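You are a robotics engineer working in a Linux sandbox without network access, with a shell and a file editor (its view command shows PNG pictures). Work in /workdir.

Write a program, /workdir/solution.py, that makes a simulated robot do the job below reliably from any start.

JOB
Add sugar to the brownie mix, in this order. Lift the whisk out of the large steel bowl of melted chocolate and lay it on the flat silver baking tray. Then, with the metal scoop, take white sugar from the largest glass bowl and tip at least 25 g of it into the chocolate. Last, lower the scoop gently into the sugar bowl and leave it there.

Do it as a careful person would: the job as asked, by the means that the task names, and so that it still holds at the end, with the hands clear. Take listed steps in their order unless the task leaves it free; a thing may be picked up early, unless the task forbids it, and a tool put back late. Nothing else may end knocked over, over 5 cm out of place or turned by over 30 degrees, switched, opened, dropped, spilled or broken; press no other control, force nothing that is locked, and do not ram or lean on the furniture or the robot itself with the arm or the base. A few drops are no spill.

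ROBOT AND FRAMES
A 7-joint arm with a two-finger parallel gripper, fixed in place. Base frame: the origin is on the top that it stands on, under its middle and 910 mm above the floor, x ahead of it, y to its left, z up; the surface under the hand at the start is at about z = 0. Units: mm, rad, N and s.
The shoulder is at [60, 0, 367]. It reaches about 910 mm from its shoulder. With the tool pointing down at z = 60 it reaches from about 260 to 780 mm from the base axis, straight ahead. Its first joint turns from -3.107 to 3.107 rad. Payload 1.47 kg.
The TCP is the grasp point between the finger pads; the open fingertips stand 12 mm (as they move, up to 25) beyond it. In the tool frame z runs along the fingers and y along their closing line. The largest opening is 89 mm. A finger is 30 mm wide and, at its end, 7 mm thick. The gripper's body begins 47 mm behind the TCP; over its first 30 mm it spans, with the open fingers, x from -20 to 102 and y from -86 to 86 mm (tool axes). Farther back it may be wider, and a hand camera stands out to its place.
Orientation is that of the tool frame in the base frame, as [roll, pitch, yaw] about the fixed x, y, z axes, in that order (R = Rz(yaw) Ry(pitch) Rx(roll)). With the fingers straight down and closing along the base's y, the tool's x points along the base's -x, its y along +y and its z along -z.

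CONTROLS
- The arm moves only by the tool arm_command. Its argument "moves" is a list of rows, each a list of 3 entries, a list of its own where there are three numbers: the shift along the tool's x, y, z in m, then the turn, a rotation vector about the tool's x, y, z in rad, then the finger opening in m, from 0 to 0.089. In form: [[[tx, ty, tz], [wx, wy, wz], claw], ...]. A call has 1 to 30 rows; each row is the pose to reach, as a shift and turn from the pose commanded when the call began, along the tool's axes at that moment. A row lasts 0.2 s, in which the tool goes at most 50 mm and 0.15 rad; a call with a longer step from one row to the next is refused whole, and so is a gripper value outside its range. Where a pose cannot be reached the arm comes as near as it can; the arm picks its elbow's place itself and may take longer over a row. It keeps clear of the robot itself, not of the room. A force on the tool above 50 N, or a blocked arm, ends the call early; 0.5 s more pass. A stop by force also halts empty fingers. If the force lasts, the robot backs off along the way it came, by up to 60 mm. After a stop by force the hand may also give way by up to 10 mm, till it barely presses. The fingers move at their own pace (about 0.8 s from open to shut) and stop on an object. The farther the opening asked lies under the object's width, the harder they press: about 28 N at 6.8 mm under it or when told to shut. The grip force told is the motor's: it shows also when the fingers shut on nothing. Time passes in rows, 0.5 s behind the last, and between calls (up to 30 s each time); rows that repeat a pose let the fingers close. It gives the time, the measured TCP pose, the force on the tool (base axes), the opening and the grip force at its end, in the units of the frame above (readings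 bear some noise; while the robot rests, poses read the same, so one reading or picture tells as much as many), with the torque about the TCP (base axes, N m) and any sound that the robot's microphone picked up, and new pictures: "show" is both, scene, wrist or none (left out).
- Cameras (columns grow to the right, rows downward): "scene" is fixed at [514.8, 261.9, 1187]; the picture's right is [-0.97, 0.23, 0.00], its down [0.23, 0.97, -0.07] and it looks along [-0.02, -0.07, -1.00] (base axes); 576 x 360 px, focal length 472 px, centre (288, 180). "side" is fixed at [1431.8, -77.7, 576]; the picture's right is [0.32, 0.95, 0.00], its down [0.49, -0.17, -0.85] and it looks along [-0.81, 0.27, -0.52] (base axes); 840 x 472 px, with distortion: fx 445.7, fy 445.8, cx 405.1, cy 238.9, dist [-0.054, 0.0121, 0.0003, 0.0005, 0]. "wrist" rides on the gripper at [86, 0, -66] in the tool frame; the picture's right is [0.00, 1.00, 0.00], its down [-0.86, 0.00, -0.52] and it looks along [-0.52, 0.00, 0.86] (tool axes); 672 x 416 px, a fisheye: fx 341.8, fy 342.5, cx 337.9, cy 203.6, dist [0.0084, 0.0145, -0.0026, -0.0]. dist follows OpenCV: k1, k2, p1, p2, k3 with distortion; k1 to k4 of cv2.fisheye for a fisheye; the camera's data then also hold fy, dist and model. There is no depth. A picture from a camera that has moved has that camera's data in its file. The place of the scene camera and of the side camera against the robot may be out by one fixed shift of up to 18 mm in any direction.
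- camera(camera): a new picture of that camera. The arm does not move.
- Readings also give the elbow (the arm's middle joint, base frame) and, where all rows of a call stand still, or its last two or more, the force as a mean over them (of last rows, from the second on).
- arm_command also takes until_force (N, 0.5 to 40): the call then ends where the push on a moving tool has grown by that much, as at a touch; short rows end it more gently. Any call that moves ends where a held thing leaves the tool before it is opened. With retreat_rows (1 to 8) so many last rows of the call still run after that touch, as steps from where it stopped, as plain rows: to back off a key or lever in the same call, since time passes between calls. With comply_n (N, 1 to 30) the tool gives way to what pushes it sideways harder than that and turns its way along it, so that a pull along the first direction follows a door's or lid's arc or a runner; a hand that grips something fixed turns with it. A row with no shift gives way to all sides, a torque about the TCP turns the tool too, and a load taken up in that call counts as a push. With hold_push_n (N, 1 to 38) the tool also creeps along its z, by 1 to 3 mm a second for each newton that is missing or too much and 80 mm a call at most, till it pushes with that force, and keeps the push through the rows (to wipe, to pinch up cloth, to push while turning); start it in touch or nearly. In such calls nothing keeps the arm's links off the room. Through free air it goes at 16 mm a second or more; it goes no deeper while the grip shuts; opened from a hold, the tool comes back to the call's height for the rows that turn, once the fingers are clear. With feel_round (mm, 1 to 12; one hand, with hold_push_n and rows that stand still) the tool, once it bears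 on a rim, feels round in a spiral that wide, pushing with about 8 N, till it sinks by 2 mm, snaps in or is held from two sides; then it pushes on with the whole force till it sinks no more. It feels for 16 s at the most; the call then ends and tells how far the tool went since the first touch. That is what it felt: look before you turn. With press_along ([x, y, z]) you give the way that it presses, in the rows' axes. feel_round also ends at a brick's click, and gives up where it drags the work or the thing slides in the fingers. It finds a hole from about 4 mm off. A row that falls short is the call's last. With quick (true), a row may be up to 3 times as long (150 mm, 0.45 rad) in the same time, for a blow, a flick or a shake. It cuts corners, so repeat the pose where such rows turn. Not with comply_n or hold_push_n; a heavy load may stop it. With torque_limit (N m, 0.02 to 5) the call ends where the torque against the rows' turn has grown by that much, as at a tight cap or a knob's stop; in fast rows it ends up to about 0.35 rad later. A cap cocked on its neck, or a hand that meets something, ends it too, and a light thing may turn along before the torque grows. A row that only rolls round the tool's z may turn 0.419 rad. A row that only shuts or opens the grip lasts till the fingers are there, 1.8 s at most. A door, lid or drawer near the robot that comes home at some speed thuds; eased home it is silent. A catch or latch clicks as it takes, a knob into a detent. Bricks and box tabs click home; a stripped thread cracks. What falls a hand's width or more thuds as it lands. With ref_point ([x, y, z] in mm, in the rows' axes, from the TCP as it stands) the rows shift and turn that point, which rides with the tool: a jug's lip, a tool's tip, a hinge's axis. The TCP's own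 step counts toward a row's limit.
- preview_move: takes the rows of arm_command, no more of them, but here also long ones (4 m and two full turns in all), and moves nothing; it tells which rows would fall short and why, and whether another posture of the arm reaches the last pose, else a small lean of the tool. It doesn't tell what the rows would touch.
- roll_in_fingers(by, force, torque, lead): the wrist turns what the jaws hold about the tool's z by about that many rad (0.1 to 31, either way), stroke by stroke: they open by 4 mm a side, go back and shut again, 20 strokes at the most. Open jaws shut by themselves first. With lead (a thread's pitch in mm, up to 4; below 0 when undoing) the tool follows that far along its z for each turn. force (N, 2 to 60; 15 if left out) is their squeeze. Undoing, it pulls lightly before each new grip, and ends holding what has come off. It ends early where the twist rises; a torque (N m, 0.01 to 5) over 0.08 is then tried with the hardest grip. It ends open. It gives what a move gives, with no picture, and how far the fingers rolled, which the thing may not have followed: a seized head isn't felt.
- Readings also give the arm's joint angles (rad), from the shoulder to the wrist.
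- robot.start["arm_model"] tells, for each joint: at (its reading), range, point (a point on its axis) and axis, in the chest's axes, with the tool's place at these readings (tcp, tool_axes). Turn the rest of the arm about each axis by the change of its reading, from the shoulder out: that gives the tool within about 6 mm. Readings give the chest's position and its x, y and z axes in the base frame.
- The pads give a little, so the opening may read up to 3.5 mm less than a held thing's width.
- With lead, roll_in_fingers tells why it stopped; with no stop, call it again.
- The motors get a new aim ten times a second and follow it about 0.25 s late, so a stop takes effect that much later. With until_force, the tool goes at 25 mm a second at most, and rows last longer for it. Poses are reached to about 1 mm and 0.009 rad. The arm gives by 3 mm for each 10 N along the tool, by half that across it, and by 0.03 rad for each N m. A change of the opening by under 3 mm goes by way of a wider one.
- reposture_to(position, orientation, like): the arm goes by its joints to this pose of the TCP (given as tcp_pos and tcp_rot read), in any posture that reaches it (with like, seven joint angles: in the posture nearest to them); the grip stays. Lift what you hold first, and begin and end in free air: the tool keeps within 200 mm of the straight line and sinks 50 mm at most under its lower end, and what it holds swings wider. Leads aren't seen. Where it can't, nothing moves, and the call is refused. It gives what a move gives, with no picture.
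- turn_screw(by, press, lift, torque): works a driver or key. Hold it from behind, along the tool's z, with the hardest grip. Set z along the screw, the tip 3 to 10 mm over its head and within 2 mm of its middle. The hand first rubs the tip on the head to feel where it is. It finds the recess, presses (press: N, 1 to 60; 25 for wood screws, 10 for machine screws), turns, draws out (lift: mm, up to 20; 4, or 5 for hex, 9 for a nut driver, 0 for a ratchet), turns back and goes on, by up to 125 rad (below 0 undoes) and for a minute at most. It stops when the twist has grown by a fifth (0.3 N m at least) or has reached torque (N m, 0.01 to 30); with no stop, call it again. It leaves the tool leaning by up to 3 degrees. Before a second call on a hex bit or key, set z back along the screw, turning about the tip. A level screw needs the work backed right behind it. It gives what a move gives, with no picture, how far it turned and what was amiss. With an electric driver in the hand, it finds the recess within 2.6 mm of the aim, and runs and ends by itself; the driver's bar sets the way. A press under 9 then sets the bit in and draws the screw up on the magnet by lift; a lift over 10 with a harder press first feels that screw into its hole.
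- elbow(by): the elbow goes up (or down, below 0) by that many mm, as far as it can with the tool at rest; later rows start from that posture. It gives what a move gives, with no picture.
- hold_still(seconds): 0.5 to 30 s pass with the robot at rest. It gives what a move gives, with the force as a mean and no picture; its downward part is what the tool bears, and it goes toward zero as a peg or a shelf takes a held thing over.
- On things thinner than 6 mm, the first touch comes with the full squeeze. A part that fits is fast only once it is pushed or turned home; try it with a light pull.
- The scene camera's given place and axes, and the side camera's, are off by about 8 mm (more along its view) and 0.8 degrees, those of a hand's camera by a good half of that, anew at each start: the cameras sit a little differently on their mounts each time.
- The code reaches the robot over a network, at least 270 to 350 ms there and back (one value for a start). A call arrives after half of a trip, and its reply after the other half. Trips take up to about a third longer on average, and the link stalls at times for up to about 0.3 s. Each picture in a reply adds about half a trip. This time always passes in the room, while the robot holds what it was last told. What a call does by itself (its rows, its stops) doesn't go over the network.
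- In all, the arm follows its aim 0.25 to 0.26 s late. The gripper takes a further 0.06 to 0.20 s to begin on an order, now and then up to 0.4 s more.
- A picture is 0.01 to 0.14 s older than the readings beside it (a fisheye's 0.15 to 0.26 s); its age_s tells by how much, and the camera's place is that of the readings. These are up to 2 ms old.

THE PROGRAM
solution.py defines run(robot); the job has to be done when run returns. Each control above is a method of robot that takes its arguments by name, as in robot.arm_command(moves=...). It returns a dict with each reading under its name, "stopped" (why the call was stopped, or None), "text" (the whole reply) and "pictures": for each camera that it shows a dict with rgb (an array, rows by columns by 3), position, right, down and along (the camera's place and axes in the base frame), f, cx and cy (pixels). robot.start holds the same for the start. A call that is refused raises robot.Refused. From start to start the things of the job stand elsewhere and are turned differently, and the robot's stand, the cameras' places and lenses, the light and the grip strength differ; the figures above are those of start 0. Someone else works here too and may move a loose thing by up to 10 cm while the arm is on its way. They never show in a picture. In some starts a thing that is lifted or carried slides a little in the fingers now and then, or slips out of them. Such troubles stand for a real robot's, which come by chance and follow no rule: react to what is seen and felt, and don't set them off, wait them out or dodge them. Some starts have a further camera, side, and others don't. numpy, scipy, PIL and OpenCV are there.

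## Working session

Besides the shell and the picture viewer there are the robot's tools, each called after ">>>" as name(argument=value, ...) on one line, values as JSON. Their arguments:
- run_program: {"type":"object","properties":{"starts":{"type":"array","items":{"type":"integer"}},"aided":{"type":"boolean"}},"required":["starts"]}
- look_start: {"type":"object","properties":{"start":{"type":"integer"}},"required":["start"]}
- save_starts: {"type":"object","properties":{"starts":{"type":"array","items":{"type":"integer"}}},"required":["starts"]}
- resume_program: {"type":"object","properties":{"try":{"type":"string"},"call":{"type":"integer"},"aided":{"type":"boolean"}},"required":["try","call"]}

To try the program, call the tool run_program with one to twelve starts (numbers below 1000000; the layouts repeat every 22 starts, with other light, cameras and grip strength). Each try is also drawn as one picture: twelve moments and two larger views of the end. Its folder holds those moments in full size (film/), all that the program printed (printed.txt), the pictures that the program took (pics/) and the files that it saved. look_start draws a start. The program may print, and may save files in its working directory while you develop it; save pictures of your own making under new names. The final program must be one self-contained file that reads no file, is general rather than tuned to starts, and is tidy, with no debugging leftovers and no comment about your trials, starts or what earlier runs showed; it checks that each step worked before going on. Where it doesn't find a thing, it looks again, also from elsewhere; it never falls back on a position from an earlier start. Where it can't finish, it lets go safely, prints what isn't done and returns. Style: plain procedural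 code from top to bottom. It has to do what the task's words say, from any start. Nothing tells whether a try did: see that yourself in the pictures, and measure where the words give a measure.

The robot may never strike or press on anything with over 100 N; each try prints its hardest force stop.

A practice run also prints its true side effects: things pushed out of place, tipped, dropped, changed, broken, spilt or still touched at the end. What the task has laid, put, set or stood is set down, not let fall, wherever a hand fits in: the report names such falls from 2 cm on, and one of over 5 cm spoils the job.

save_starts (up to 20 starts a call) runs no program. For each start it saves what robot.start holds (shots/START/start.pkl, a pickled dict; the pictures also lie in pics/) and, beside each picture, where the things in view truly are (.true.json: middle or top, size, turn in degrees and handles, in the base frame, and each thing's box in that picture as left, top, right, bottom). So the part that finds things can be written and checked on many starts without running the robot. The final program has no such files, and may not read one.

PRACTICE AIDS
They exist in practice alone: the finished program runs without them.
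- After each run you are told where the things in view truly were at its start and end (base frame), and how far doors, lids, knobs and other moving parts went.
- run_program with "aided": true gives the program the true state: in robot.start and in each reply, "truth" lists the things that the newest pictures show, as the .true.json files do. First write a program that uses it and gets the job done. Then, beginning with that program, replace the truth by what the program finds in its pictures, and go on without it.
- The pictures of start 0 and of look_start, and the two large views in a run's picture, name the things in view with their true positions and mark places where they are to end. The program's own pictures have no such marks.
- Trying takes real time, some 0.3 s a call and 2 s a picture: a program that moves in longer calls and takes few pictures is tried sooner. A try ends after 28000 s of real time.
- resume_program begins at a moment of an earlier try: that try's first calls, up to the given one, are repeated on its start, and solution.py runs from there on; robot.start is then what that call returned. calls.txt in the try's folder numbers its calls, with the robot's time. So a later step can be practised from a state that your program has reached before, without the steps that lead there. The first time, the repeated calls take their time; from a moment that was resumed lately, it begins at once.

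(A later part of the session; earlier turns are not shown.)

```bash
cd /workdir; ls; wc -l main.py; sed -n 1,330p main.py
```

```text
a.png
ba.py
base.py
data
dbg.py
e1.py
e2.py
e3.py
e4.py
e5.py
e6.py
kin.py
lsd.py
lst.py
main.py
main_v0.py
main_v1.py
main_v2.py
main_v3.py
main_v4.py
main_v5.py
mont.py
o21.png
o23.png
o24.png
o25.png
o26.png
off.py
p1.py
p2.py
pics
reach.py
res.py
runs
shd.py
shots
showd.py
solution.py
start0
t1.py
t10.py
t11.py
t12.py
t13.py
t14.py
t15.py
t16.py
t17.py
t18.py
t19.py
t2.py
t20.py
t21.py
t22.py
t23.py
t3.py
t4.py
t5.py
t6.py
t7.py
t8.py
t9.py
tst.py
variant.txt
vis0.py
x1.py
x10.py
x11.py
x12.py
x13.py
x14.py
x15.py
x16.py
x17.py
x18.py
x19.py
x2.py
x20.py
x21.py
x3.py
x4.py
x5.py
x6.py
x7.py
x8.py
x9.py
996 main.py
"""Adds sugar to the brownie mix.

The whisk goes from the steel bowl onto the baking tray, a scoop of sugar goes into the chocolate,
and the scoop is left in the sugar bowl. Things are found by matching their outlines to the edges
in the pictures. Units are mm, rad and N; a pose is a pair (place, axes).
"""
from itertools import product

import cv2
import numpy as np
from scipy.spatial.transform import Rotation

rad = np.radians
UP = np.array([0.0, 0.0, 1.0])
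ORIGIN = (np.zeros(3), np.eye(3))
FINGERS_DOWN = np.diag([1.0, -1.0, -1.0])   # the tool's axes in those of a thing held from above
OPEN = 89
TRAVEL_HEIGHT = 250
UPRIGHT_REACH = 430                         # here the upper arm stands upright and can untwist on the spot
RIM_HEIGHT = 106
SCOOP_TIP = np.array([148.0, 0.0, -18.0])
WHISK_MIDDLE = np.array([115.0, 0.0, 0.0])
WHISK_LEVER = 230                           # from the grip to where the wires bear
ENOUGH_GRAMS = 40                           # 25 g and a margin for the noise of the force sensor
LOOKOUTS = np.array([(450, 0, 0), (700, 280, 0), (330, 280, 0), (750, -80, 0), (400, -280, 0)], float)

# Ways of the scoop's tip: (mm beyond the bowl's middle, height, degrees nose down).
HOVER = (85, 175, -14)
DIP = [(20, 160, 20), (-41, 130, 57), (-41, 55, 57)]
DIG = [(-41, 8, 57), (1, 8, 42), (52, 8, 30), (70, 12, 26), (82, 21, 21), (94, 35, 13), (102, 52, 5),
       (106, 72, 0), (110, 100, -8)]
POUR = [(20, 150, 0), (-10, 140, 18), (-20, 130, 36), (-25, 125, 54), (-25, 125, 72), (-25, 130, 90),
        (-25, 140, 108)]
LAY_DOWN = [(65, 130, 10), (65, 70, 20), (65, 10, 20)]

# The hand's lean away from the robot, least and most. Near the robot an outward lean keeps wrist and
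# shoulder off their straight positions, where the elbow would wander.
UPRIGHT, OUTWARD = (-4, 4), (9, 90)
MOST_ROLL = rad(25)

state = {}   # the robot, its newest reading, what it holds and how, and its camera's calibration
where = {}   # the pose in which each thing was last seen


# ---------------------------------------------------------------- geometry

def unit(vector):
    return np.asarray(vector, float) / np.linalg.norm(vector)


def heading(angle):
    return np.stack([np.cos(angle), np.sin(angle), np.zeros_like(angle)], -1)


def attitude(yaw, pitch=0.0, roll=0.0):
    """Axes of a thing that heads along yaw with its nose down by pitch."""
    return Rotation.from_euler("ZYX", [yaw, pitch, roll]).as_matrix()


def angles(axes):
    """Yaw, pitch and roll: the inverse of attitude."""
    return Rotation.from_matrix(axes).as_euler("ZYX")


def compose(outer, inner):
    return outer[0] + outer[1] @ inner[0], outer[1] @ inner[1]


def inverse(pose):
    return -pose[1].T @ pose[0], pose[1].T


def placed(pose, points):
    return pose[0] + np.asarray(points, float) @ pose[1].T


def shifted(pose, by):
    return pose[0] + by, pose[1]


def gap(a, b):
    """Distance between two places, seen from above."""
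    return np.linalg.norm((a - b)[..., :2], axis=-1)


def difference(a, b):
    """How far apart two poses are, a turn of 0.01 rad counting as 1 mm."""
    return np.linalg.norm(a[0] - b[0]) + 100 * Rotation.from_matrix(a[1].T @ b[1]).magnitude()


def from_shoulder(place):
    """Bearing and distance of a place from the shoulder, seen from above."""
    return np.arctan2(place[1], place[0] - 60), np.hypot(place[0] - 60, place[1])


def box(xs, ys, zs):
    return np.array([(x, y, z) for x in xs for y in ys for z in zs], float)


# ---------------------------------------------------------------- outlines of the things

def outline(lines, step):
    """Points along polylines, each with a second point that gives the line's direction."""
    pairs = []
    for line in lines:
        line = np.array(line, float)
        length = np.r_[0, np.cumsum(np.linalg.norm(np.diff(line, axis=0), axis=1))]
        count = max(1, round(length[-1] / step))
        along = (np.arange(count) + 0.5) * length[-1] / count
        pairs.append([np.column_stack([np.interp(s, length, c) for c in line.T]) for s in (along, along + 0.5)])
    return np.concatenate(pairs, axis=1)


def mirrored(*lines):
    return [np.array(line) * [1, side, 1] for line in lines for side in (1, -1)]


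def ring(radius, z):
    return [radius * heading(a) + z * UP for a in np.linspace(0, 2 * np.pi, 181)]


def rectangle(x, y, z):
    return mirrored([(20 - x, y, z), (x - 20, y, z)], [(x, 0, z), (x, y - 20, z)], [(-x, 0, z), (-x, y - 20, z)])


# Bowls and tray have their origin on the counter. The two tools have it in the handle, where they
# are gripped, with x toward the working end. "rest" is the height and pitch of a thing that lies on
# the counter, "doubt" is what a search leaves open (mm and degrees, along and about its own axes),
# "filling" tells whether a bowl's contents are light or dark, and "sure" is the score that counts.
THINGS = {
    "steel bowl": dict(
        shape=outline([ring(149, 105), ring(138, 106), ring(110, 45)], 8),
        rest=(0, 0), yaws=[0], doubt=(8, 8, 0, 0, 0, 0), filling=-1, sure=0.4, radius=150),
    "sugar bowl": dict(
        shape=outline([ring(126, 106), ring(121.3, 106), ring(98, 37)], 8),
        rest=(0, 0), yaws=[0], doubt=(8, 8, 0, 0, 0, 0), filling=1, sure=0.4, radius=128),
    "tray": dict(
        shape=outline(rectangle(191, 134, 18) + rectangle(177.5, 118, 4), 8),
        rest=(0, 0), yaws=range(-90, 90, 6), doubt=(8, 8, 0, 0, 0, 3), sure=0.45),
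    "scoop": dict(
        shape=outline(mirrored(
            [(17, 0, 10), (17, 35, 10)],
            [(17, 35, 10), (65, 37, 11), (100, 37.5, 8.5), (127.5, 34, -5), (141, 21.5, -11.5), SCOOP_TIP],
            [(0, 7.6, 0), (-14, 8.1, 0.5), (-33, 10, 3.8), (-51, 10.9, 6.3), (-66, 9, 9), (-71.5, 0, 12)]), 3),
        rest=(23.5, 0), yaws=range(0, 360, 10), doubt=(8, 8, 0, 12, 0, 5), sure=0.56),
    "whisk": dict(
        shape=np.concatenate([
            outline(mirrored([(-42, 12.3, 0), (35, 12.4, 0), (70, 11, 0), (102, 8.5, 0)]), 3),
            outline(mirrored([(-47, 0, 0), (-46, 9, 0)]), 1.2),
            outline(mirrored([(110, 8, 0), (190, 30, 0), (215, 34, 0)]), 6)], axis=1),
        rest=(17, -4.6), yaws=range(0, 360, 6), doubt=(8, 8, 0, 0, 0, 4), sure=0.7),
}

# How a tool is gripped: the opening on the way in, the hand's lean toward the working end, how far the
# TCP stays above its seat, the lowest the fingers may go, how far they slide forward before they shut,
# what a look from close by may still correct, and the seats to choose from (x, y, z, degrees of roll).
GRIPS = {
    "whisk": dict(claw=OPEN, lean=10, above=8, floor=7, slide=0, doubt=(0, 3, 0, 0, 0, 2),
                  seats=[(0, 0, 0, 0), (-14, 0, 0, 0), (-28, 0, 0, 0)]),
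    "scoop": dict(claw=38, lean=0, above=4, floor=2.5, slide=8, doubt=(3, 3, 0, 5, 0, 2),
                  seats=[(0, 0, 0, 0)]),
}
# For a tool whose handle is out of reach: the whisk by its neck, the scoop by a side wall.
NECK_GRIP = dict(claw=60, lean=0, above=8, floor=22, slide=0, doubt=(0, 3, 2, 0, 0, 2),
                 seats=[(96, 0, 0, -35), (96, 0, 0, 35)])
WALL_GRIP = dict(claw=22, lean=0, above=11, floor=2.5, slide=0, doubt=(3, 3, 0, 5, 0, 2),
                 seats=[(60, 37, 11, -15), (60, -37, 11, 15)])
HAND_BODY = np.vstack([box([-38, 0, 38], [-51, 0, 51], [-75, -110, -150]),
                       box([-60], [-35, 0, 35], [-75, -125]), box([70, 105], [-18, 18], [-60, -100])])
OPEN_FINGERS = outline(mirrored(
    [(16, 50.8, -2), (16, 50.8, 8)], [(16, 50, 9), (16, 46, 9)],
    [(13, 44.5, 10.4), (-13, 44.5, 10.4)], [(-14.6, 44.5, 8), (-14.6, 44.5, -20)]), 1.2)


def finger_parts(opening):
    """Points on the pads and knuckles in the tool frame."""
    tip = np.interp(opening, [30, 45, 60, OPEN], [25, 23.7, 21, 12.3])
    inner = opening / 2
    pad = box([-16, 16], [inner, inner + 8], np.linspace(tip, tip - 40, 5))
    flank = np.linspace((inner + 20, tip - 40), (52 + 0.43 * opening, tip - 76), 5)
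    knuckle = np.vstack([box([-20, 20], np.linspace(inner, outer, 7), [z]) for outer, z in flank])
    return mirrored(pad, knuckle)


def hand_points(opening):
    """Points on the hand in the tool frame, before and after the fingers shut on a handle."""
    return np.vstack(finger_parts(opening) + finger_parts(20) + [HAND_BODY])


# ---------------------------------------------------------------- pictures

def project(view, points):
    """Pixels (column, row) of points in the base frame."""
    place, axes = view["pose"]
    x, y, z = np.moveaxis(((points - place) @ axes).astype(np.float32), -1, 0)
    if view.get("model") == "fisheye":
        k = view["dist"]
        off_axis = np.hypot(x, y) + 1e-6
        t = np.arctan2(off_axis, z)
        scale = t * (1 + t**2 * (k[0] + t**2 * (k[1] + t**2 * k[2]))) / off_axis
    else:
        scale = 1 / np.maximum(z, 1)
    return np.stack([view["cx"] + view["f"] * x * scale, view["cy"] + view.get("fy", view["f"]) * y * scale], -1)


def sample(image, pixels):
    return cv2.remap(image, pixels.astype(np.float32), None, cv2.INTER_LINEAR)


def thin_edges(logs):
    """Edges of brightness or colour, one pixel wide, as vectors of twice their angle and at most 1 long."""
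    layers = np.dstack([logs.mean(2), 1.5 * (logs[..., 0] - logs[..., 2])])
    gx = cv2.Sobel(layers, cv2.CV_32F, 1, 0, scale=1 / 8)
    gy = cv2.Sobel(layers, cv2.CV_32F, 0, 1, scale=1 / 8)
    edges = np.dstack([(gx * gx - gy * gy).sum(2), (2 * gx * gy).sum(2)])
    power = np.linalg.norm(edges, axis=2)
    angle = np.arctan2(edges[..., 1], edges[..., 0]) / 2
    across = np.dstack([np.cos(angle), np.sin(angle)])
    pixels = np.dstack(np.indices(power.shape)[::-1])
    crest = (power >= sample(power, pixels + across)) & (power > sample(power, pixels - across))
    return edges * (crest / (power + 0.03**2))[..., None].astype(np.float32)


def blurred_edges(view, blur):
    edges = cv2.GaussianBlur(view["edges"] * view["free"][..., None], (0, 0), blur) * np.float32(2.5 * blur)
    return edges / np.maximum(1, np.linalg.norm(edges, axis=2, keepdims=True))


def camera_pose(picture):
    return np.array(picture["position"], float), np.column_stack([picture[k] for k in ("right", "down", "along")])


def make_view(picture, pose):
    """A picture with its camera's pose, its edges and a mask of what is not hidden."""
    logs = np.log(cv2.GaussianBlur(picture["rgb"].astype(np.float32), (0, 0), 0.9) + 20)
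    return dict(picture, pose=pose, light=logs.mean(2), edges=thin_edges(logs),
                free=np.ones(logs.shape[:2], np.float32))


def hide(view, points):
    hull = cv2.convexHull(project(view, points).astype(np.int32))
    cv2.fillConvexPoly(view["free"], hull, 0)
    cv2.polylines(view["free"], [hull], True, 0, 8)


def in_sight(view, points):
    return sample(view["free"], project(view, points[None]))[0] > 0.5


def agreement(view, edges, shape, places, axes):
    """For each of many poses, how well the picture's edges bear out the shape (1 at best)."""
    a, b = (project(view, places[:, None] + points @ axes.transpose(0, 2, 1)) for points in shape)
    dx, dy = np.moveaxis(b - a, -1, 0)
    seen = sample(edges, a)
    return ((seen[..., 0] * (dy * dy - dx * dx) - seen[..., 1] * 2 * dx * dy) / (dx * dx + dy * dy + 1e-9)).mean(1)


def fit(view, shape, pose, doubt):
    """Score and pose of the best match near a pose, by ever narrower random trials on ever sharper edges."""
    shape = shape[:, in_sight(view, placed(pose, shape[0]))]
    if shape.shape[1] < 20:
        return 0.0, pose
    pixels_per_mm = view["f"] / np.linalg.norm(placed(pose, shape[0]) - view["pose"][0], axis=1).mean()
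    widest = np.clip(0.6 * max(doubt[:3]) * pixels_per_mm, 1.2, 14)
    doubt = np.r_[doubt[:3], rad(doubt[3:])]

    def poses(trials):
        steps = trials * doubt
        return placed(pose, steps[:, :3]), pose[1] @ Rotation.from_rotvec(steps[:, 3:]).as_matrix()

    mean, spread = np.zeros(6), np.eye(6)
    for blur in np.geomspace(widest, max(1.2, 0.6 * pixels_per_mm), 4):
        edges = blurred_edges(view, blur)
        for _ in range(4):
            trials = state["random"].multivariate_normal(mean, spread, 150) * (doubt > 0)
            scores = agreement(view, edges, shape, *poses(trials)) - 0.003 * (trials**2).sum(1)
            best = trials[np.argsort(-scores)[:15]]
            spread = 0.3 * spread + 0.7 * (best - mean).T @ (best - mean) / len(best)
            mean = best.mean(0)
    places, axes = poses(mean[None])
    return agreement(view, edges, shape, places, axes)[0] - 0.003 * mean @ mean, (places[0], axes[0])


def best_of(matches):
    return max(matches, key=lambda match: match[0])


def filling_fits(view, name, pose):
    """The share of a bowl's contents that looks as light or as dark as it should."""
    points = placed(pose, ring(35, 40) + ring(70, 40))
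    points = points[in_sight(view, points)]
    if not len(points):
        return 0.0
    light = sample(view["light"], project(view, points[None])) - np.median(view["light"][view["free"] > 0])
    return np.mean(light * THINGS[name]["filling"] > 0)


def search(view, name, candidates):
    """Score and pose of a thing, given groups of candidate poses: (many places, their common axes)."""
    thing = THINGS[name]
    sparse = thing["shape"][:, ::thing["shape"].shape[1] // 40]
    places = np.vstack([group for group, _ in candidates])
    owner = np.repeat(np.arange(len(candidates)), [len(group) for group, _ in candidates])
    edges = blurred_edges(view, 5 * view["f"] / np.linalg.norm(places.mean(0) - view["pose"][0]))
    scores = np.concatenate([agreement(view, edges, sparse, group, axes[None]) for group, axes in candidates])
    matches = []
    for _ in range(5):
        i = scores.argmax()
        scores[gap(places, places[i]) < 20] = -1
        score, pose = fit(view, thing["shape"], (places[i], candidates[owner[i]][1]), thing["doubt"])
        score *= min(1, in_sight(view, placed(pose, sparse[0])).mean() / view.get("share", 0.7))
        if "filling" in thing and "share" not in view:
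            score *= min(1, filling_fits(view, name, pose) / 0.6)
        matches.append((score, pose))
    return best_of(matches)


def grid(centre, reach, z):
    steps = np.arange(-reach, reach + 1, 10)
    return box(centre[0] + steps, centre[1] + steps, [z])


def lying(name, centre, reach):
    """Candidate poses of a thing that lies on the counter."""
    z, pitch = THINGS[name]["rest"]
    places = grid(centre, reach, z)
    return [(places, attitude(rad(yaw), rad(pitch))) for yaw in THINGS[name]["yaws"]]


def whisk_on_rim(bowl, yaw, along, skew=0.0):
```

```bash
cd /workdir; sed -n 330,680p main.py
```

```text
def whisk_on_rim(bowl, yaw, along, skew=0.0):
    """The pose of a whisk that crosses the rim so far along itself: wires in the bowl, or handle on the counter."""
    height, slope = (119.5, 78 / (WHISK_LEVER - along)) if along < 100 else (137, -122 / (along + 47))
    axes = attitude(yaw, np.arcsin(slope))
    return bowl + height * UP - 139 * heading(yaw + skew) - along * axes[:, 0], axes


def leaning_whisk(bowl, alongs):
    """Candidate poses of the whisk on the bowl's rim."""
    return [whisk_on_rim(bowl, yaw, along, rad(np.arange(-36, 37, 3)))
            for yaw in rad(np.arange(0, 360, 4)) for along in alongs]


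def leaning_scoop(bowl):
    """Candidate poses of the scoop with its lip in the sugar and its handle toward the rim."""
    return [(grid(bowl - 70 * heading(yaw), 40, 35 + 148 * np.sin(pitch)), attitude(yaw, pitch))
            for yaw in rad(np.arange(0, 360, 10)) for pitch in rad([14, 22, 30])]


def calibrate(picture):
    """Finds how the wrist camera really sits from where the open fingers show in the pictures so far."""
    state["finger pictures"].append(picture["rgb"])
    view = make_view(dict(picture, rgb=np.mean(state["finger pictures"], axis=0)), ORIGIN)
    fingers = placed(inverse(state["mount"]), OPEN_FINGERS)
    score, pose = best_of(fit(view, fingers, (depth * UP, np.eye(3)), (4, 4, 4, 0.3, 0.3, 0.3))
                          for depth in (-10, -4, 0, 4, 10))
    if score > 0.6:
        state["mount error"] = inverse(pose)


def wrist_view():
    picture = state["robot"].camera(camera="wrist")["pictures"]["wrist"]
    if opening() > OPEN - 2 and len(state["finger pictures"]) < 4:
        calibrate(picture)
    view = make_view(picture, compose(camera_pose(picture), state["mount error"]))
    view["tool"] = compose(camera_pose(picture), inverse(state["mount"]))
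    for part in finger_parts(opening()):
        hide(view, placed(view["tool"], part))
    return view


def scene_view(reply):
    picture = reply["pictures"]["scene"]
    return make_view(picture, camera_pose(picture))


# ---------------------------------------------------------------- the arm

def tool():
    reading = state["reading"]
    return np.array(reading["tcp_pos"], float), Rotation.from_euler("xyz", reading["tcp_rot"]).as_matrix()


def opening():
    return state["reading"]["opening"]


def forward(joints):
    """The tool's pose at these joint angles, and a point and direction of each joint's axis."""
    arm = state["arm"]
    turns = Rotation.from_rotvec(arm["axis"] * (joints - arm["at"])[:, None]).as_matrix()
    link, points, axes = (arm["chest"], np.eye(3)), [], []
    for point, axis, turn in zip(arm["point"], arm["axis"], turns):
        points.append(placed(link, point))
        axes.append(link[1] @ axis)
        link = compose(link, (point - turn @ point, turn))
    return compose(link, (arm["tcp"], arm["tool_axes"].T)), np.array(points), np.array(axes)


def solve_joints(pose, joints):
    """Miss in mm and joint angles for a tool pose, with the elbow up and the joints off their stops."""
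    low, high = state["arm"]["range"].T
    for turn in range(80):
        reached, points, axes = forward(joints)
        error = np.r_[(pose[0] - reached[0]) / 300, Rotation.from_matrix(pose[1] @ reached[1].T).as_rotvec()]
        jacobian = np.vstack([np.cross(axes, reached[0] - points).T / 300, axes.T])
        damped = jacobian.T @ np.linalg.inv(jacobian @ jacobian.T + 1e-3 * np.eye(6))
        ease = np.clip(joints, low + 0.35, high - 0.35) - joints
        ease[2] -= 0.3 * joints[2]
        step = damped @ error + (turn < 65) * (np.eye(7) - damped @ jacobian) @ ease
        joints = np.clip(joints + step / max(1, np.abs(step).max() / 0.3), low + 0.03, high - 0.03)
    return 300 * np.linalg.norm(error), joints


def posture(pose):
    """Miss in mm and joint angles of the most natural posture for a tool pose."""
    bearing = from_shoulder(pose[0])[0]
    wrist = (bearing - np.arctan2(-pose[1][0, 1], pose[1][1, 1])) % (2 * np.pi) - np.pi
    seeds = [np.array([bearing, 0.2, 0, 2, 0, 1, np.clip(last, -2.8, 2.8)])
             for last in (wrist, wrist - np.sign(wrist) * 2 * np.pi) if abs(last) < 3.8]
    return min((solve_joints(pose, seed) for seed in seeds),
               key=lambda found: found[0] + abs(found[1][2]) + 0.3 * abs(found[1][6]))


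def toward_limit(place):
    """The level direction from a place toward the nearer limit of the arm's reach."""
    bearing, distance = from_shoulder(place)
    return heading(bearing) * (1 if distance > 450 else -1)


def reachable(pose):
    """Whether the arm gets to a tool pose with a little to spare."""
    return posture(shifted(pose, 10 * toward_limit(pose[0])))[0] < 1.5


def within_reach(pose):
    """The tool pose, shifted if it is too far from the shoulder or too near it."""
    for distance in range(0, 200, 10):
        easier = shifted(pose, -distance * toward_limit(pose[0]))
        if reachable(easier):
            return easier
    raise RuntimeError("a place is out of reach")


def note(reading):
    """Takes in the reply to a move and makes sure that a held thing is still between the fingers."""
    state["reading"] = reading
    name = state["held"]
    if name and (opening() < 8 or "left the tool" in (reading["stopped"] or "")):
        state["held"] = None
        where[name] = compose(tool(), state["hold"])
        raise RuntimeError(f"the {name} is not in the fingers")


def move(poses, step=40, turn=0.12, touch=None):
    """Leads the tool straight through poses, at most step and turn per row. A push of touch N ends it: True."""
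    way = [tool()]
    for goal in poses:
        last = way[-1]
        spin = Rotation.from_matrix(last[1].T @ goal[1]).as_rotvec()
        count = int(max(np.linalg.norm(goal[0] - last[0]) / step, np.linalg.norm(spin) / turn)) + 1
        way += [(last[0] + share * (goal[0] - last[0]), last[1] @ Rotation.from_rotvec(share * spin).as_matrix())
                for share in np.arange(1, count + 1) / count]
    del way[0]
    options = {"until_force": touch} if touch else {"quick": True} if turn > 0.15 else {}
    while way:
        part = way[:min(30, int(2.9 / turn))]
        rows = [[(shift / 1000).tolist(), Rotation.from_matrix(axes).as_rotvec().tolist(), state["claw"] / 1000]
                for shift, axes in (compose(inverse(tool()), pose) for pose in part)]
        note(state["robot"].arm_command(moves=rows, **options))
        if state["reading"]["stopped"] and touch:
            return True
        misses = [difference(tool(), pose) for pose in part]
        if state["reading"]["stopped"] or min(misses) > 16:
            raise RuntimeError(f"the arm fell short ({state['reading']['stopped'] or 'out of reach'})")
        del way[:len(part) if misses[-1] < 6 else np.argmin(misses) + 1]
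    return False


def set_fingers(width):
    state["claw"] = width
    note(state["robot"].arm_command(moves=[[[0, 0, 0], [0, 0, 0], width / 1000]] * 2))


def drawn_back(pose, distance):
    return shifted(pose, -distance * pose[1][:, 2])


def raised_to(pose, height):
    return shifted(pose, max(0, height - pose[0][2]) * UP)


def swing_to(pose, stages=1):
    """Goes to a tool pose by the joints, into the most natural posture."""
    goal = posture(pose)[1]
    for left in range(stages, 0, -1):
        joints = goal + (state["reading"]["joint angles"] - goal) * (left - 1) / left
        place, axes = forward(joints)[0] if left > 1 else pose
        note(state["robot"].reposture_to(position=place.tolist(), like=joints.tolist(),
                                         orientation=Rotation.from_matrix(axes).as_euler("xyz").tolist()))


def travel(pose):
    """Goes to a tool pose above everything on the counter, turning the wrist whichever way it must."""
    if tool()[0][2] < TRAVEL_HEIGHT - 30:
        move([within_reach(raised_to(tool(), TRAVEL_HEIGHT))], step=25)
    above = within_reach(raised_to(pose, TRAVEL_HEIGHT))
    try:
        swing_to(above)
    except state["robot"].Refused:
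        bearing, distance = from_shoulder(tool()[0])
        move([shifted(tool(), (UPRIGHT_REACH - distance) * heading(bearing))], step=25)
        swing_to((np.array([520.0, 0.0, 380.0]), FINGERS_DOWN), stages=3)
        swing_to(above, stages=3)
    if np.linalg.norm(pose[0] - tool()[0]) > 5:
        move([pose], step=30)


def carry(pose):
    """Takes a held thing smoothly to a tool pose; the wrist swings round only where it would run out of turn."""
    here = tool()
    if abs(posture(pose)[1][6] - state["reading"]["joint angles"][6]) > 2.6:
        return travel(pose)
    spin = Rotation.from_matrix(here[1].T @ pose[1]).as_rotvec()
    halfway = (here[0] + pose[0]) / 2, here[1] @ Rotation.from_rotvec(spin / 2).as_matrix()
    move([within_reach(halfway), pose], step=22, turn=0.09)


def holding(pose):
    """The tool pose that gives the held thing this pose."""
    return compose(pose, inverse(state["hold"]))


def rest(seconds):
    note(state["robot"].hold_still(seconds=seconds))


def weight(seconds):
    """What the hand bears in grams, but for the sensor's offset."""
    rest(seconds)
    return -state["reading"]["mean force"][2] / 9.81e-3


def back_off():
    """Gets a low hand clear: upward with a held thing, backward without one."""
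    if state["held"]:
        move([within_reach(shifted(tool(), max(0, 140 - lowest_held()) * UP))], step=10)
    elif tool()[0][2] < TRAVEL_HEIGHT - 30:
        move([drawn_back(tool(), 50)], step=15)
        move([within_reach(drawn_back(tool(), 90))])


def lowest_held():
    return placed(compose(tool(), state["hold"]), THINGS[state["held"]]["shape"][0])[:, 2].min() - 15


def release(width):
    where[state["held"]] = compose(tool(), state["hold"])
    state["held"] = None
    set_fingers(width)
    back_off()


# ---------------------------------------------------------------- finding things

def middle(name, pose):
    return placed(pose, THINGS[name]["shape"][0].mean(0))


def look_down(place):
    """Brings the wrist camera over a place, or as near to that as is easy for the arm."""
    if opening() < OPEN - 2:
        set_fingers(OPEN)
    bearing, distance = from_shoulder(place)
    short = distance - np.clip(distance, 300, 740)
    axes = attitude(bearing - np.pi / 2) @ attitude(0, 0, np.arctan2(short, 470)) @ FINGERS_DOWN
    travel(compose((np.r_[place[:2], 470] - short * heading(bearing), axes), inverse(state["mount"])))


def ways_to_rest(name, place):
    """Each way in which a thing may rest around a place: its candidate poses and the score that counts."""
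    yield lying(name, place, 120 if state["held"] else 280), THINGS[name]["sure"]
    if name == "scoop" and gap(where["sugar bowl"][0], place) < 250:
        yield leaning_scoop(where["sugar bowl"][0]), 0.35
    if name == "whisk" and gap(where["steel bowl"][0], place) < 280:
        yield leaning_whisk(where["steel bowl"][0], range(-10, 61, 7)), 0.48
        if state["taken at"]:
            yield leaning_whisk(where["steel bowl"][0], range(180, 241, 8)), 0.58


def spot(name, place):
    """The pose of a thing around a place in a new wrist picture, or None."""
    view = wrist_view()
    if state["held"]:
        hide(view, placed(compose(view["tool"], state["hold"]), THINGS[state["held"]]["shape"][0]))
        view["share"] = 0.25
    if name == "scoop":
        hide(view, placed(where["tray"], THINGS["tray"]["shape"][0]))
    matches = []
    for candidates, sure in ways_to_rest(name, place):
        score, pose = search(view, name, candidates)
        matches.append((score - sure, pose))
    margin, pose = best_of(matches)
    return pose if margin > 0 else None


def glimpse(name, view):
    """Notes where the scene camera sees a thing, if it does."""
    score, pose = search(view, name, lying(name, (580, 120), 450))
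    if score > 0.45:
        where[name] = pose
    return score > 0.45


def guesses(name):
    """Where to look: where the thing was, then by turns where the scene camera sees it and all over the counter."""
    if name in where:
        yield middle(name, where[name])
    for place in LOOKOUTS:
        if glimpse(name, scene_view(state["robot"].camera(camera="scene"))):
            yield middle(name, where[name])
        yield place


def look_for(name, place, go_over):
    """The pose of a thing around a place, or None. As a held tool may hide it, it is looked for past either side."""
    for aside in (0, 100, -100) if state["held"] else (0,):
        go_over(place - aside * toward_limit(place))
        pose = spot(name, place)
        if pose is not None:
            return pose
    return None


def locate(name, go_over=look_down):
    """Finds a thing from right above it; go_over takes the hand over a place."""
    for place in guesses(name):
        for _ in range(3):
            pose = look_for(name, place, go_over)
            if pose is None:
                break
            where[name] = pose
            if gap(middle(name, pose), place) < 60:
                return
            place = middle(name, pose)
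    raise RuntimeError(f"the {name} is not to be seen")


# ---------------------------------------------------------------- picking up

def clearance(points):
    """The least distance of some points from the walls of the two bowls."""
    return min(np.maximum(np.abs(gap(points, where[bowl][0]) - THINGS[bowl]["radius"] + 8) - 8,
                          points[:, 2] - RIM_HEIGHT).min() for bowl in ("steel bowl", "sugar bowl") if bowl in where)


def plan_grip(name, grip):
    """The tool's pose in the frame of a thing: as upright as the bowls and the arm's reach allow."""
    hand = hand_points(grip["claw"])
    level = attitude(*angles(where[name][1])[:2])
    options = []
    for (*seat, slant), roll, lean in product(grip["seats"], (0, -10, 10, -20, 20, -30, 30), (0, 12, -12)):
        axes = level @ attitude(0, 0, rad(slant + roll)) @ attitude(0, -rad(grip["lean"] + lean)) @ FINGERS_DOWN
        pose = drawn_back((placed(where[name], seat), axes), grip["above"])
        pose = drawn_back(pose, max(0, grip["floor"] - placed(pose, hand)[:, 2].min()) / -axes[2, 2])
        room = clearance(placed(pose, hand))
        options.append((min(room, 10) + 0.01 * room - 0.15 * abs(roll) - 0.25 * abs(lean) + 0.1 * seat[0], pose))
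    for _, pose in sorted(options, key=lambda option: -option[0]):
        if reachable(pose) and reachable(drawn_back(pose, 110)):
            return compose(inverse(where[name]), pose)
    raise RuntimeError(f"the {name} is out of reach")


def confirm(name, doubt):
    """Makes sure from close by that a thing is still where it was, and corrects its pose."""
    score, pose = fit(wrist_view(), THINGS[name]["shape"], where[name], doubt)
    if score < 0.35:
        raise RuntimeError(f"the {name} is no longer where it was")
    where[name] = pose
```

```bash
cd /workdir; sed -n 680,1000p main.py; echo ------; cat dbg.py; echo -----; cat res.py; echo -----; cat x20.py; echo ----; cat x21.py
```

```text
def approach(name, grip):
    """Brings the fingers around a tool that has just been located, looking again on the way. Tells the plan."""
    behind = [-1.5 * grip["slide"], 0, 0]
    travel(drawn_back(compose(where[name], shifted(plan_grip(name, grip), behind)), 110))
    set_fingers(grip["claw"])
    confirm(name, grip["doubt"])
    plan = plan_grip(name, grip)
    move([drawn_back(compose(where[name], shifted(plan, behind)), 60)], step=15)
    confirm(name, grip["doubt"])
    goal = compose(where[name], shifted(plan, behind))
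    if move([goal], step=5, touch=5) and np.linalg.norm(tool()[0] - goal[0]) > 6:
        raise RuntimeError(f"the hand met something on its way to the {name}")
    confirm(name, grip["doubt"])
    return plan


def pick_up(name, grip):
    plan = approach(name, grip)
    if grip["slide"]:
        state["claw"] = 24
        move([compose(where[name], shifted(plan, [0.7 * grip["slide"], 0, 0]))], step=3)
    state["held"], state["hold"], state["taken at"] = name, inverse(plan), tool()
    set_fingers(0)


def scoop_has_room(shift, room):
    """Whether the lying scoop, shifted so, would leave an upright hand on its handle that far from the bowls."""
    place, axes = where["scoop"]
    hand = place + shift + GRIPS["scoop"]["above"] * UP, attitude(angles(axes)[0]) @ FINGERS_DOWN
    return clearance(placed(hand, hand_points(GRIPS["scoop"]["claw"]))) > room


def shift_scoop():
    """Pinches the side wall of a scoop that lies close to a bowl, and shifts it till the hand has room."""
    for distance, angle in product(range(20, 121, 10), range(0, 360, 20)):
        shift = distance * heading(rad(angle))
        place, axes = goal = shifted(where["scoop"], shift)
        if (scoop_has_room(shift, 20) and clearance(placed(goal, THINGS["scoop"]["shape"][0])) > 20
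                and reachable((place + 110 * UP, axes @ FINGERS_DOWN))):
            break
    else:
        raise RuntimeError("there is no free place for the scoop")
    approach("scoop", WALL_GRIP)
    try:
        set_fingers(0)
        move([shifted(tool(), by) for by in (4 * UP, shift + 4 * UP, shift)], step=5)
    finally:
        set_fingers(WALL_GRIP["claw"])
    where["scoop"] = goal
    back_off()


# ---------------------------------------------------------------- the whisk

def whisk_on_tray():
    ends = placed(compose(inverse(where["tray"]), where["whisk"]), [(-45, 0, 0), (265, 0, 0)])
    return np.all(np.abs(ends) < (185, 125, 60))


def whisk_over_tray(place, height, pitch):
    """The tool pose that holds the whisk over a place, along the tray's diagonal."""
    yaw = angles(where["tray"][1])[0] + rad(26)
    grip = np.r_[place[:2], height] - WHISK_MIDDLE[0] * heading(yaw)
    return within_reach(holding((grip, attitude(yaw, pitch))))


def lift_whisk():
    """Draws the whisk out slowly, so that it flings no chocolate, and lets it drip."""
    place, axes = state["hold"]
    state["hold"] = place, FINGERS_DOWN @ attitude(0, angles(FINGERS_DOWN @ axes)[1])
    move([within_reach(shifted(tool(), 60 * UP))], step=5)
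    back_off()
    rest(3)


def lay_whisk():
    """Lowers the whisk till its wires touch the tray, then its handle too, and lets go."""
    locate("tray", lambda place: carry(whisk_over_tray(place, 165, 0)))
    place, pitch = where["tray"][0], 0.0
    move([whisk_over_tray(place, 85, pitch)], step=20)
    for _ in range(4):
        if not move([whisk_over_tray(place, 5, pitch)], step=3, touch=2):
            raise RuntimeError("the whisk did not touch the tray")
        height = compose(tool(), state["hold"])[0][2]
        if height < 32:
            return release(55)
        pitch -= min(height - 25, 50) / WHISK_LEVER
        move([whisk_over_tray(place, height, pitch)], step=5, turn=0.04)
    raise RuntimeError("the whisk does not come down on the tray")


def return_whisk():
    """Takes a whisk that has slid out over the rim by its neck and sets it back, so that its handle is in reach."""
    pick_up("whisk", NECK_GRIP)
    lift_whisk()
    goal = holding(whisk_on_rim(where["steel bowl"][0], angles(where["whisk"][1])[0], 40))
    carry(shifted(goal, 110 * UP))
    move([shifted(goal, -10 * UP)], step=4, touch=3)
    release(NECK_GRIP["claw"])


def move_whisk():
    if not state["held"]:
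        locate("tray")
        locate("steel bowl")
        where.setdefault("whisk", where["steel bowl"])
        locate("whisk")
        if whisk_on_tray():
            return
        if angles(where["whisk"][1])[1] < rad(-15):
            return_whisk()
            locate("whisk")
        pick_up("whisk", GRIPS["whisk"])
        lift_whisk()
    lay_whisk()
    locate("tray")
    locate("whisk")
    if not whisk_on_tray():
        raise RuntimeError("the whisk is not on the tray")


# ---------------------------------------------------------------- the sugar

def scoop_way(place, way, lean, bearing=-90):
    """Tool poses that lead the scoop's tip along a way over a place, heading at a bearing from the arm's line.

    The scoop is rolled as far as it takes to keep the hand's lean away from the robot between two angles.
    """
    yaw = from_shoulder(place)[0] + rad(bearing)
    askew = angles(FINGERS_DOWN @ state["hold"][1])[2]
    roll = np.clip(askew - np.clip(askew, *rad(lean)), -MOST_ROLL, MOST_ROLL)
    poses = []
    for beyond, height, pitch in way:
        axes = attitude(yaw, rad(pitch), roll)
        poses.append(holding((np.r_[place[:2], height] + beyond * heading(yaw) - axes @ SCOOP_TIP, axes)))
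    return poses


def hovering(place):
    """The tool pose that holds the scoop over a place with its nose up, so that nothing falls out."""
    return within_reach(scoop_way(place, [HOVER], UPRIGHT)[0])


def see_hold():
    """Finds how the scoop sits in the fingers now."""
    view = wrist_view()
    expected = compose(view["tool"], state["hold"])
    score, pose = best_of(
        fit(view, THINGS["scoop"]["shape"], (expected[0], expected[1] @ attitude(0, rad(pitch))), (3, 1.5, 3, 8, 5, 2))
        for pitch in (0, 10, -10, 20))
    if score > 0.45:
        state["hold"] = compose(inverse(view["tool"]), pose)


def hover(place):
    see_hold()
    carry(hovering(place))
    see_hold()


def scoop_in_bowl():
    return gap(middle("scoop", where["scoop"]), where["sugar bowl"][0]) < 90


def take_scoop():
    state["tare"] = state["full"] = None
    locate("sugar bowl")
    locate("scoop")
    if not scoop_in_bowl() and not scoop_has_room(0, 0):
        shift_scoop()
        locate("scoop")
    pick_up("scoop", GRIPS["scoop"])
    back_off()
    see_hold()
    travel(hovering(where["sugar bowl"][0]))


def over_sugar():
    """Brings the scoop over the sugar bowl with the elbow up, and tells where the bowl is."""
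    if abs(state["reading"]["joint angles"][2]) > 0.4:
        travel(hovering(where["sugar bowl"][0]))
    locate("sugar bowl", hover)
    return where["sugar bowl"][0]


def dig():
    """Pushes the scoop through the sugar and up the bowl's far side, each time from another side."""
    place = over_sugar()
    bearing = (-90, -125, -55)[state["digs"] % 3]
    state["digs"] += 1
    top = scoop_way(place, [HOVER], OUTWARD, bearing)
    move(top + scoop_way(place, DIP, OUTWARD, bearing), step=22)
    if move(scoop_way(place, DIG, OUTWARD, bearing), step=5, turn=0.04, touch=20):
        raise RuntimeError("the scoop met something hard in the sugar bowl")
    move(top + [hovering(place)], step=8, turn=0.05)


def fill_scoop():
    hover(where["sugar bowl"][0])
    if state["tare"] is None:
        state["tare"] = weight(10)
        dig()
    while weight(10) - state["tare"] < 30:
        if state["digs"] > 8:
            raise RuntimeError("the scoop takes up no sugar")
        dig()
    hover(where["steel bowl"][0])
    state["full"] = weight(15)


def plan_pour():
    """The way for tipping out the scoop, as near to the middle of the chocolate as the arm reaches."""
    bowl = where["steel bowl"][0]
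    for nearer, lean, bearing in product((0, 15, 30, 50, 70), (0, -10, -20), (-90, -115, -140)):
        way = scoop_way(bowl - nearer * heading(from_shoulder(bowl)[0]), POUR, (-90, lean), bearing)
        if all(reachable(pose) for pose in way[::-1]):
            return way
    raise RuntimeError("the chocolate is out of reach")


def pour():
    """Tips the scoop out over the chocolate in one brisk turn, and counts the grams that left it."""
    locate("steel bowl", hover)
    top, way = hovering(where["steel bowl"][0]), plan_pour()
    move(way[:2], step=12, turn=0.06)
    move(way[2:], step=80, turn=0.35)
    rest(4)
    move(way[-2::-1] + [top], step=20, turn=0.1)
    state["tare"] = weight(15)
    state["grams"] += state["full"] - state["tare"]
    state["full"] = None


def add_sugar():
    for _ in range(4):
        if not state["held"]:
            take_scoop()
        if state["full"] is None:
            fill_scoop()
        pour()
        if state["grams"] >= ENOUGH_GRAMS:
            return
    raise RuntimeError("too little sugar has gone into the chocolate")


def leave_scoop():
    """Lowers the scoop till it bears on the sugar or the rim, and lets go."""
    if not state["held"]:
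        locate("scoop")
        if scoop_in_bowl():
            return
        take_scoop()
    hover(where["sugar bowl"][0])
    above, low, down = scoop_way(over_sugar(), LAY_DOWN, OUTWARD)
    move([above, low], step=15, turn=0.08)
    move([down], step=3, touch=2)
    release(GRIPS["scoop"]["claw"])
    confirm("scoop", (6, 6, 6, 10, 6, 4))
    if not scoop_in_bowl():
        raise RuntimeError("the scoop is not in the sugar bowl")


# ---------------------------------------------------------------- the job

def begin(robot):
    start = robot.start
    arm = {key: np.array(start["arm_model"][key], float)
           for key in ("at", "range", "point", "axis", "tcp", "tool_axes")}
    arm["axis"] /= np.linalg.norm(arm["axis"], axis=1, keepdims=True)
    arm["chest"] = np.array(start["chest position"], float)
    state.update(robot=robot, reading=start, arm=arm, claw=OPEN, held=None, grams=0.0, digs=0,
                 random=np.random.default_rng(0))
    state["mount"] = compose(inverse(tool()), camera_pose(start["pictures"]["wrist"]))
    state["mount error"], state["finger pictures"] = ORIGIN, [start["pictures"]["wrist"]["rgb"]]
    state["taken at"] = None
    where.clear()
    view = scene_view(start)
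    for name in ("tray", "steel bowl", "sugar bowl", "scoop"):
        glimpse(name, view)


def succeeds(step, tries):
    """Runs a step, and after a trouble again from a safe height."""
    for attempt in range(tries):
        try:
            if attempt:
                rest(0.5)
                back_off()
            step()
            return True
        except (RuntimeError, state["robot"].Refused) as trouble:
            print("Trouble:", trouble)
    return False


def let_go():
    """Sets a held thing down where it was taken from, and gets the hand clear."""
    rest(0.5)
    back_off()
    if state["held"]:
        carry(within_reach(shifted(state["taken at"], 140 * UP)))
        move([shifted(state["taken at"], -5 * UP)], step=4, touch=3)
        release(GRIPS[state["held"]]["claw"])


def run(robot):
    begin(robot)
    steps = [(move_whisk, "laying the whisk on the tray"),
             (add_sugar, "tipping 25 g of sugar into the chocolate"),
             (leave_scoop, "leaving the scoop in the sugar bowl")]
    for number, (step, _) in enumerate(steps):
        if not succeeds(step, 6):
            succeeds(let_go, 2)
            print("Not done:", "; ".join(words for _, words in steps[number:]))
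            return
    print(f"Done: about {state['grams']:.0f} g of sugar went into the chocolate.")
------


# ================================================================ debugging wrapper (not part of the final program)
import pickle, time
np.set_printoptions(precision=0, suppress=True, linewidth=170)
D = dict(data=[], T={}, t0=time.time())
NAMES = {'steel balloon whisk': 'whisk', 'baking sheet': 'tray', 'flour scoop': 'scoop', 'large glass bowl of sugar': 'sugar bowl', 'large steel mixing bowl': 'steel bowl'}
def _truth(r):
    for t in r.get('truth') or []:
        k = NAMES.get(t['name'])
        if k: D['T'][k] = dict(t, c=np.array(t.get('centre', t.get('top')), float))
class Proxy:
    def __init__(self, robot): self.r = robot; self.start = robot.start; self.Refused = robot.Refused
    def __getattr__(self, k): return getattr(self.r, k)
    def camera(self, camera):
        r = self.r.camera(camera=camera); _truth(r)
        import inspect
        tag = '/'.join(f.function for f in inspect.stack()[2:7] if not f.function.startswith('_') and f.function != '<lambda>')
        D['data'].append(dict(tag=tag, cam=camera, pic=r['pictures'][camera], T=dict(D['T']), pose=tool(), opening=opening(), held=state['held'], hold=state.get('hold'), where=dict(where), mount=state['mount'], merr=state['mount error'], clock=state['reading']['clock']))
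        return r
def _err(name, pose):
    t = D['T'].get(name)
    if not t: return ''
    c = placed(pose, {'whisk': [115, 0, 0], 'scoop': [37, 1.5, -2.5]}.get(name, [0, 0, 0]))
    return str((c - t['c'])[:3 if name in GRIPS else 2])
LINE = []
def _flush(tag):
    print('%s t=%.0f r=%.0f' % (tag, state['reading']['clock'], time.time() - D['t0']), ' '.join(LINE)); LINE.clear()
_search0 = search
def search(view, name, candidates):
    s, p = _search0(view, name, candidates)
    if 'tool' in view and VERBOSE: LINE.append('%s:%.2f%s' % (name[:5], s, _err(name, p) if s > .4 else ''))
    return s, p
_weight0 = weight
def weight(seconds):
    w = _weight0(seconds)
    if seconds > 5: LINE.append('W%.0f' % w)
    return w
def _wrap(name):
    f = globals()[name]
    def _g(*a):
        try: return f(*a)
        finally:
            if state['held'] and name == 'pick_up': LINE.append('op%.1f hold%s%s' % (opening(), state['hold'][0], np.degrees(angles(FINGERS_DOWN @ state['hold'][1]))))
            if state['held'] == 'scoop' and name != 'pick_up': LINE.append('hold%s' % np.degrees(angles(FINGERS_DOWN @ state['hold'][1]))[1:])
            _flush(name)
    globals()[name] = _g
for _n in ('pick_up', 'lay_whisk', 'fill_scoop', 'pour', 'leave_scoop'): _wrap(_n)
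_release0 = release
def release(w):
    LINE.append('release z%.0f F%s' % (tool()[0][2], np.array(state['reading']['wrist_force']))); _release0(w)
VERBOSE = True
_run0 = run
def run(robot):
    _truth(robot.start)
    try: _run0(Proxy(robot))
    finally: pickle.dump(D['data'], open('data.pkl', 'wb'))
-----


def restore(robot, run_name, index):
    e = pickle.load(open(f'/workdir/runs/{run_name}/data.pkl', 'rb'))[index]
    start = pickle.load(open('/workdir/shots/%d/start.pkl' % int(run_name.split('start')[1]), 'rb'))
    arm = {key: np.array(start["arm_model"][key], float) for key in ("at", "range", "point", "axis", "tcp", "tool_axes")}
    arm["axis"] /= np.linalg.norm(arm["axis"], axis=1, keepdims=True)
    arm["chest"] = np.array(start["chest position"], float)
    state.update(robot=Proxy(robot), reading=robot.start, arm=arm, claw=0 if e['held'] else OPEN, held=e['held'], hold=e['hold'], grams=0.0, random=np.random.default_rng(0), mount=e['mount'])
    state["mount error"], state["finger pictures"] = e['merr'], [0] * 4
    where.update(e['where'])
    if 'tcp_pos' not in robot.start: state['reading'] = robot.hold_still(seconds=.5)
def pic(*cams):
    for c in cams: state['robot'].camera(camera=c)
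def blank(robot, s, held=None, roll=0):
    import json, glob
    start = pickle.load(open('/workdir/shots/%d/start.pkl' % (s % 22), 'rb'))
    arm = {key: np.array(start["arm_model"][key], float) for key in ("at", "range", "point", "axis", "tcp", "tool_axes")}
    arm["axis"] /= np.linalg.norm(arm["axis"], axis=1, keepdims=True)
    arm["chest"] = np.array(start["chest position"], float)
    state.update(robot=Proxy(robot), arm=arm, claw=0 if held else OPEN, held=held, hold=(np.array([0, 0, 4.]), FINGERS_DOWN @ attitude(0, 0, rad(roll))), grams=0.0, digs=0, tare=None, full=None, random=np.random.default_rng(0))
    state['reading'] = start; state['mount'] = compose(inverse(tool()), camera_pose(start["pictures"]["wrist"]))
    state["mount error"], state["finger pictures"] = ORIGIN, [0] * 4
    state['reading'] = robot.hold_still(seconds=.5)
    d = {x['name']: x for x in json.load(open(glob.glob(f'/workdir/shots/{s % 22}/pics/*scene*.true.json')[0]))['things']}
    for n, k in NAMES.items():
        if k not in GRIPS: where[k] = (np.r_[d[n].get('centre', d[n].get('top'))[:2], 0.], np.eye(3))
-----
VERBOSE = False
def trace():
    global note
    np.set_printoptions(precision=2)
    n0 = note
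    def note(r):
        n0(r); print('   ', np.array(r['joint angles']), tool()[0].round(), 'elbow', r['elbow'], [l[:150] for l in r['text'].split('\n') if 'reach' in l])
    s0 = Proxy.__getattr__
    def rep(self, **k):
        try: return self.r.reposture_to(**k)
        except self.Refused as e:
            print('    REFUSED', np.round(k['position']), np.round(k['like'], 2)); raise
    Proxy.reposture_to = rep
----
def attempt(j, like=True, pose=None):
    p, a = pose or forward(j)[0]
    k = dict(position=p.tolist(), orientation=Rotation.from_matrix(a).as_euler("xyz").tolist())
    if like: k['like'] = j.tolist()
    try:
        r = state['robot'].r.reposture_to(**k); print('OK', p.round(), j, 'tilt %.0f' % np.degrees(np.arccos(-a[2, 2])), r['text'][:0]); note(r); return True
    except state['robot'].Refused as e:
        print('no', p.round(), j, 'tilt %.0f' % np.degrees(np.arccos(-a[2, 2])), e); return False
def run(robot):
    blank(robot, 123456, 'scoop'); trace(); rest(.5)
    move([within_reach(raised_to(tool(), TRAVEL_HEIGHT))], step=25)
    bearing, distance = from_shoulder(tool()[0])
    move([shifted(tool(), (UPRIGHT_REACH - distance) * heading(bearing))], step=25)
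    goal = posture((np.array([520.0, 0.0, 380.0]), FINGERS_DOWN))[1]
    j = np.array(state['reading']['joint angles'])
    attempt(j + (goal - j) / 3)
    for n in range(8):
        j = np.array(state['reading']['joint angles'])
        if np.abs(j - goal).max() < .1: break
        for share in (.5, .4, .6, .25, .75, .1, 1):
            if attempt(j + (goal - j) * share): break
        else: break
    print(state['reading']['text'])
```

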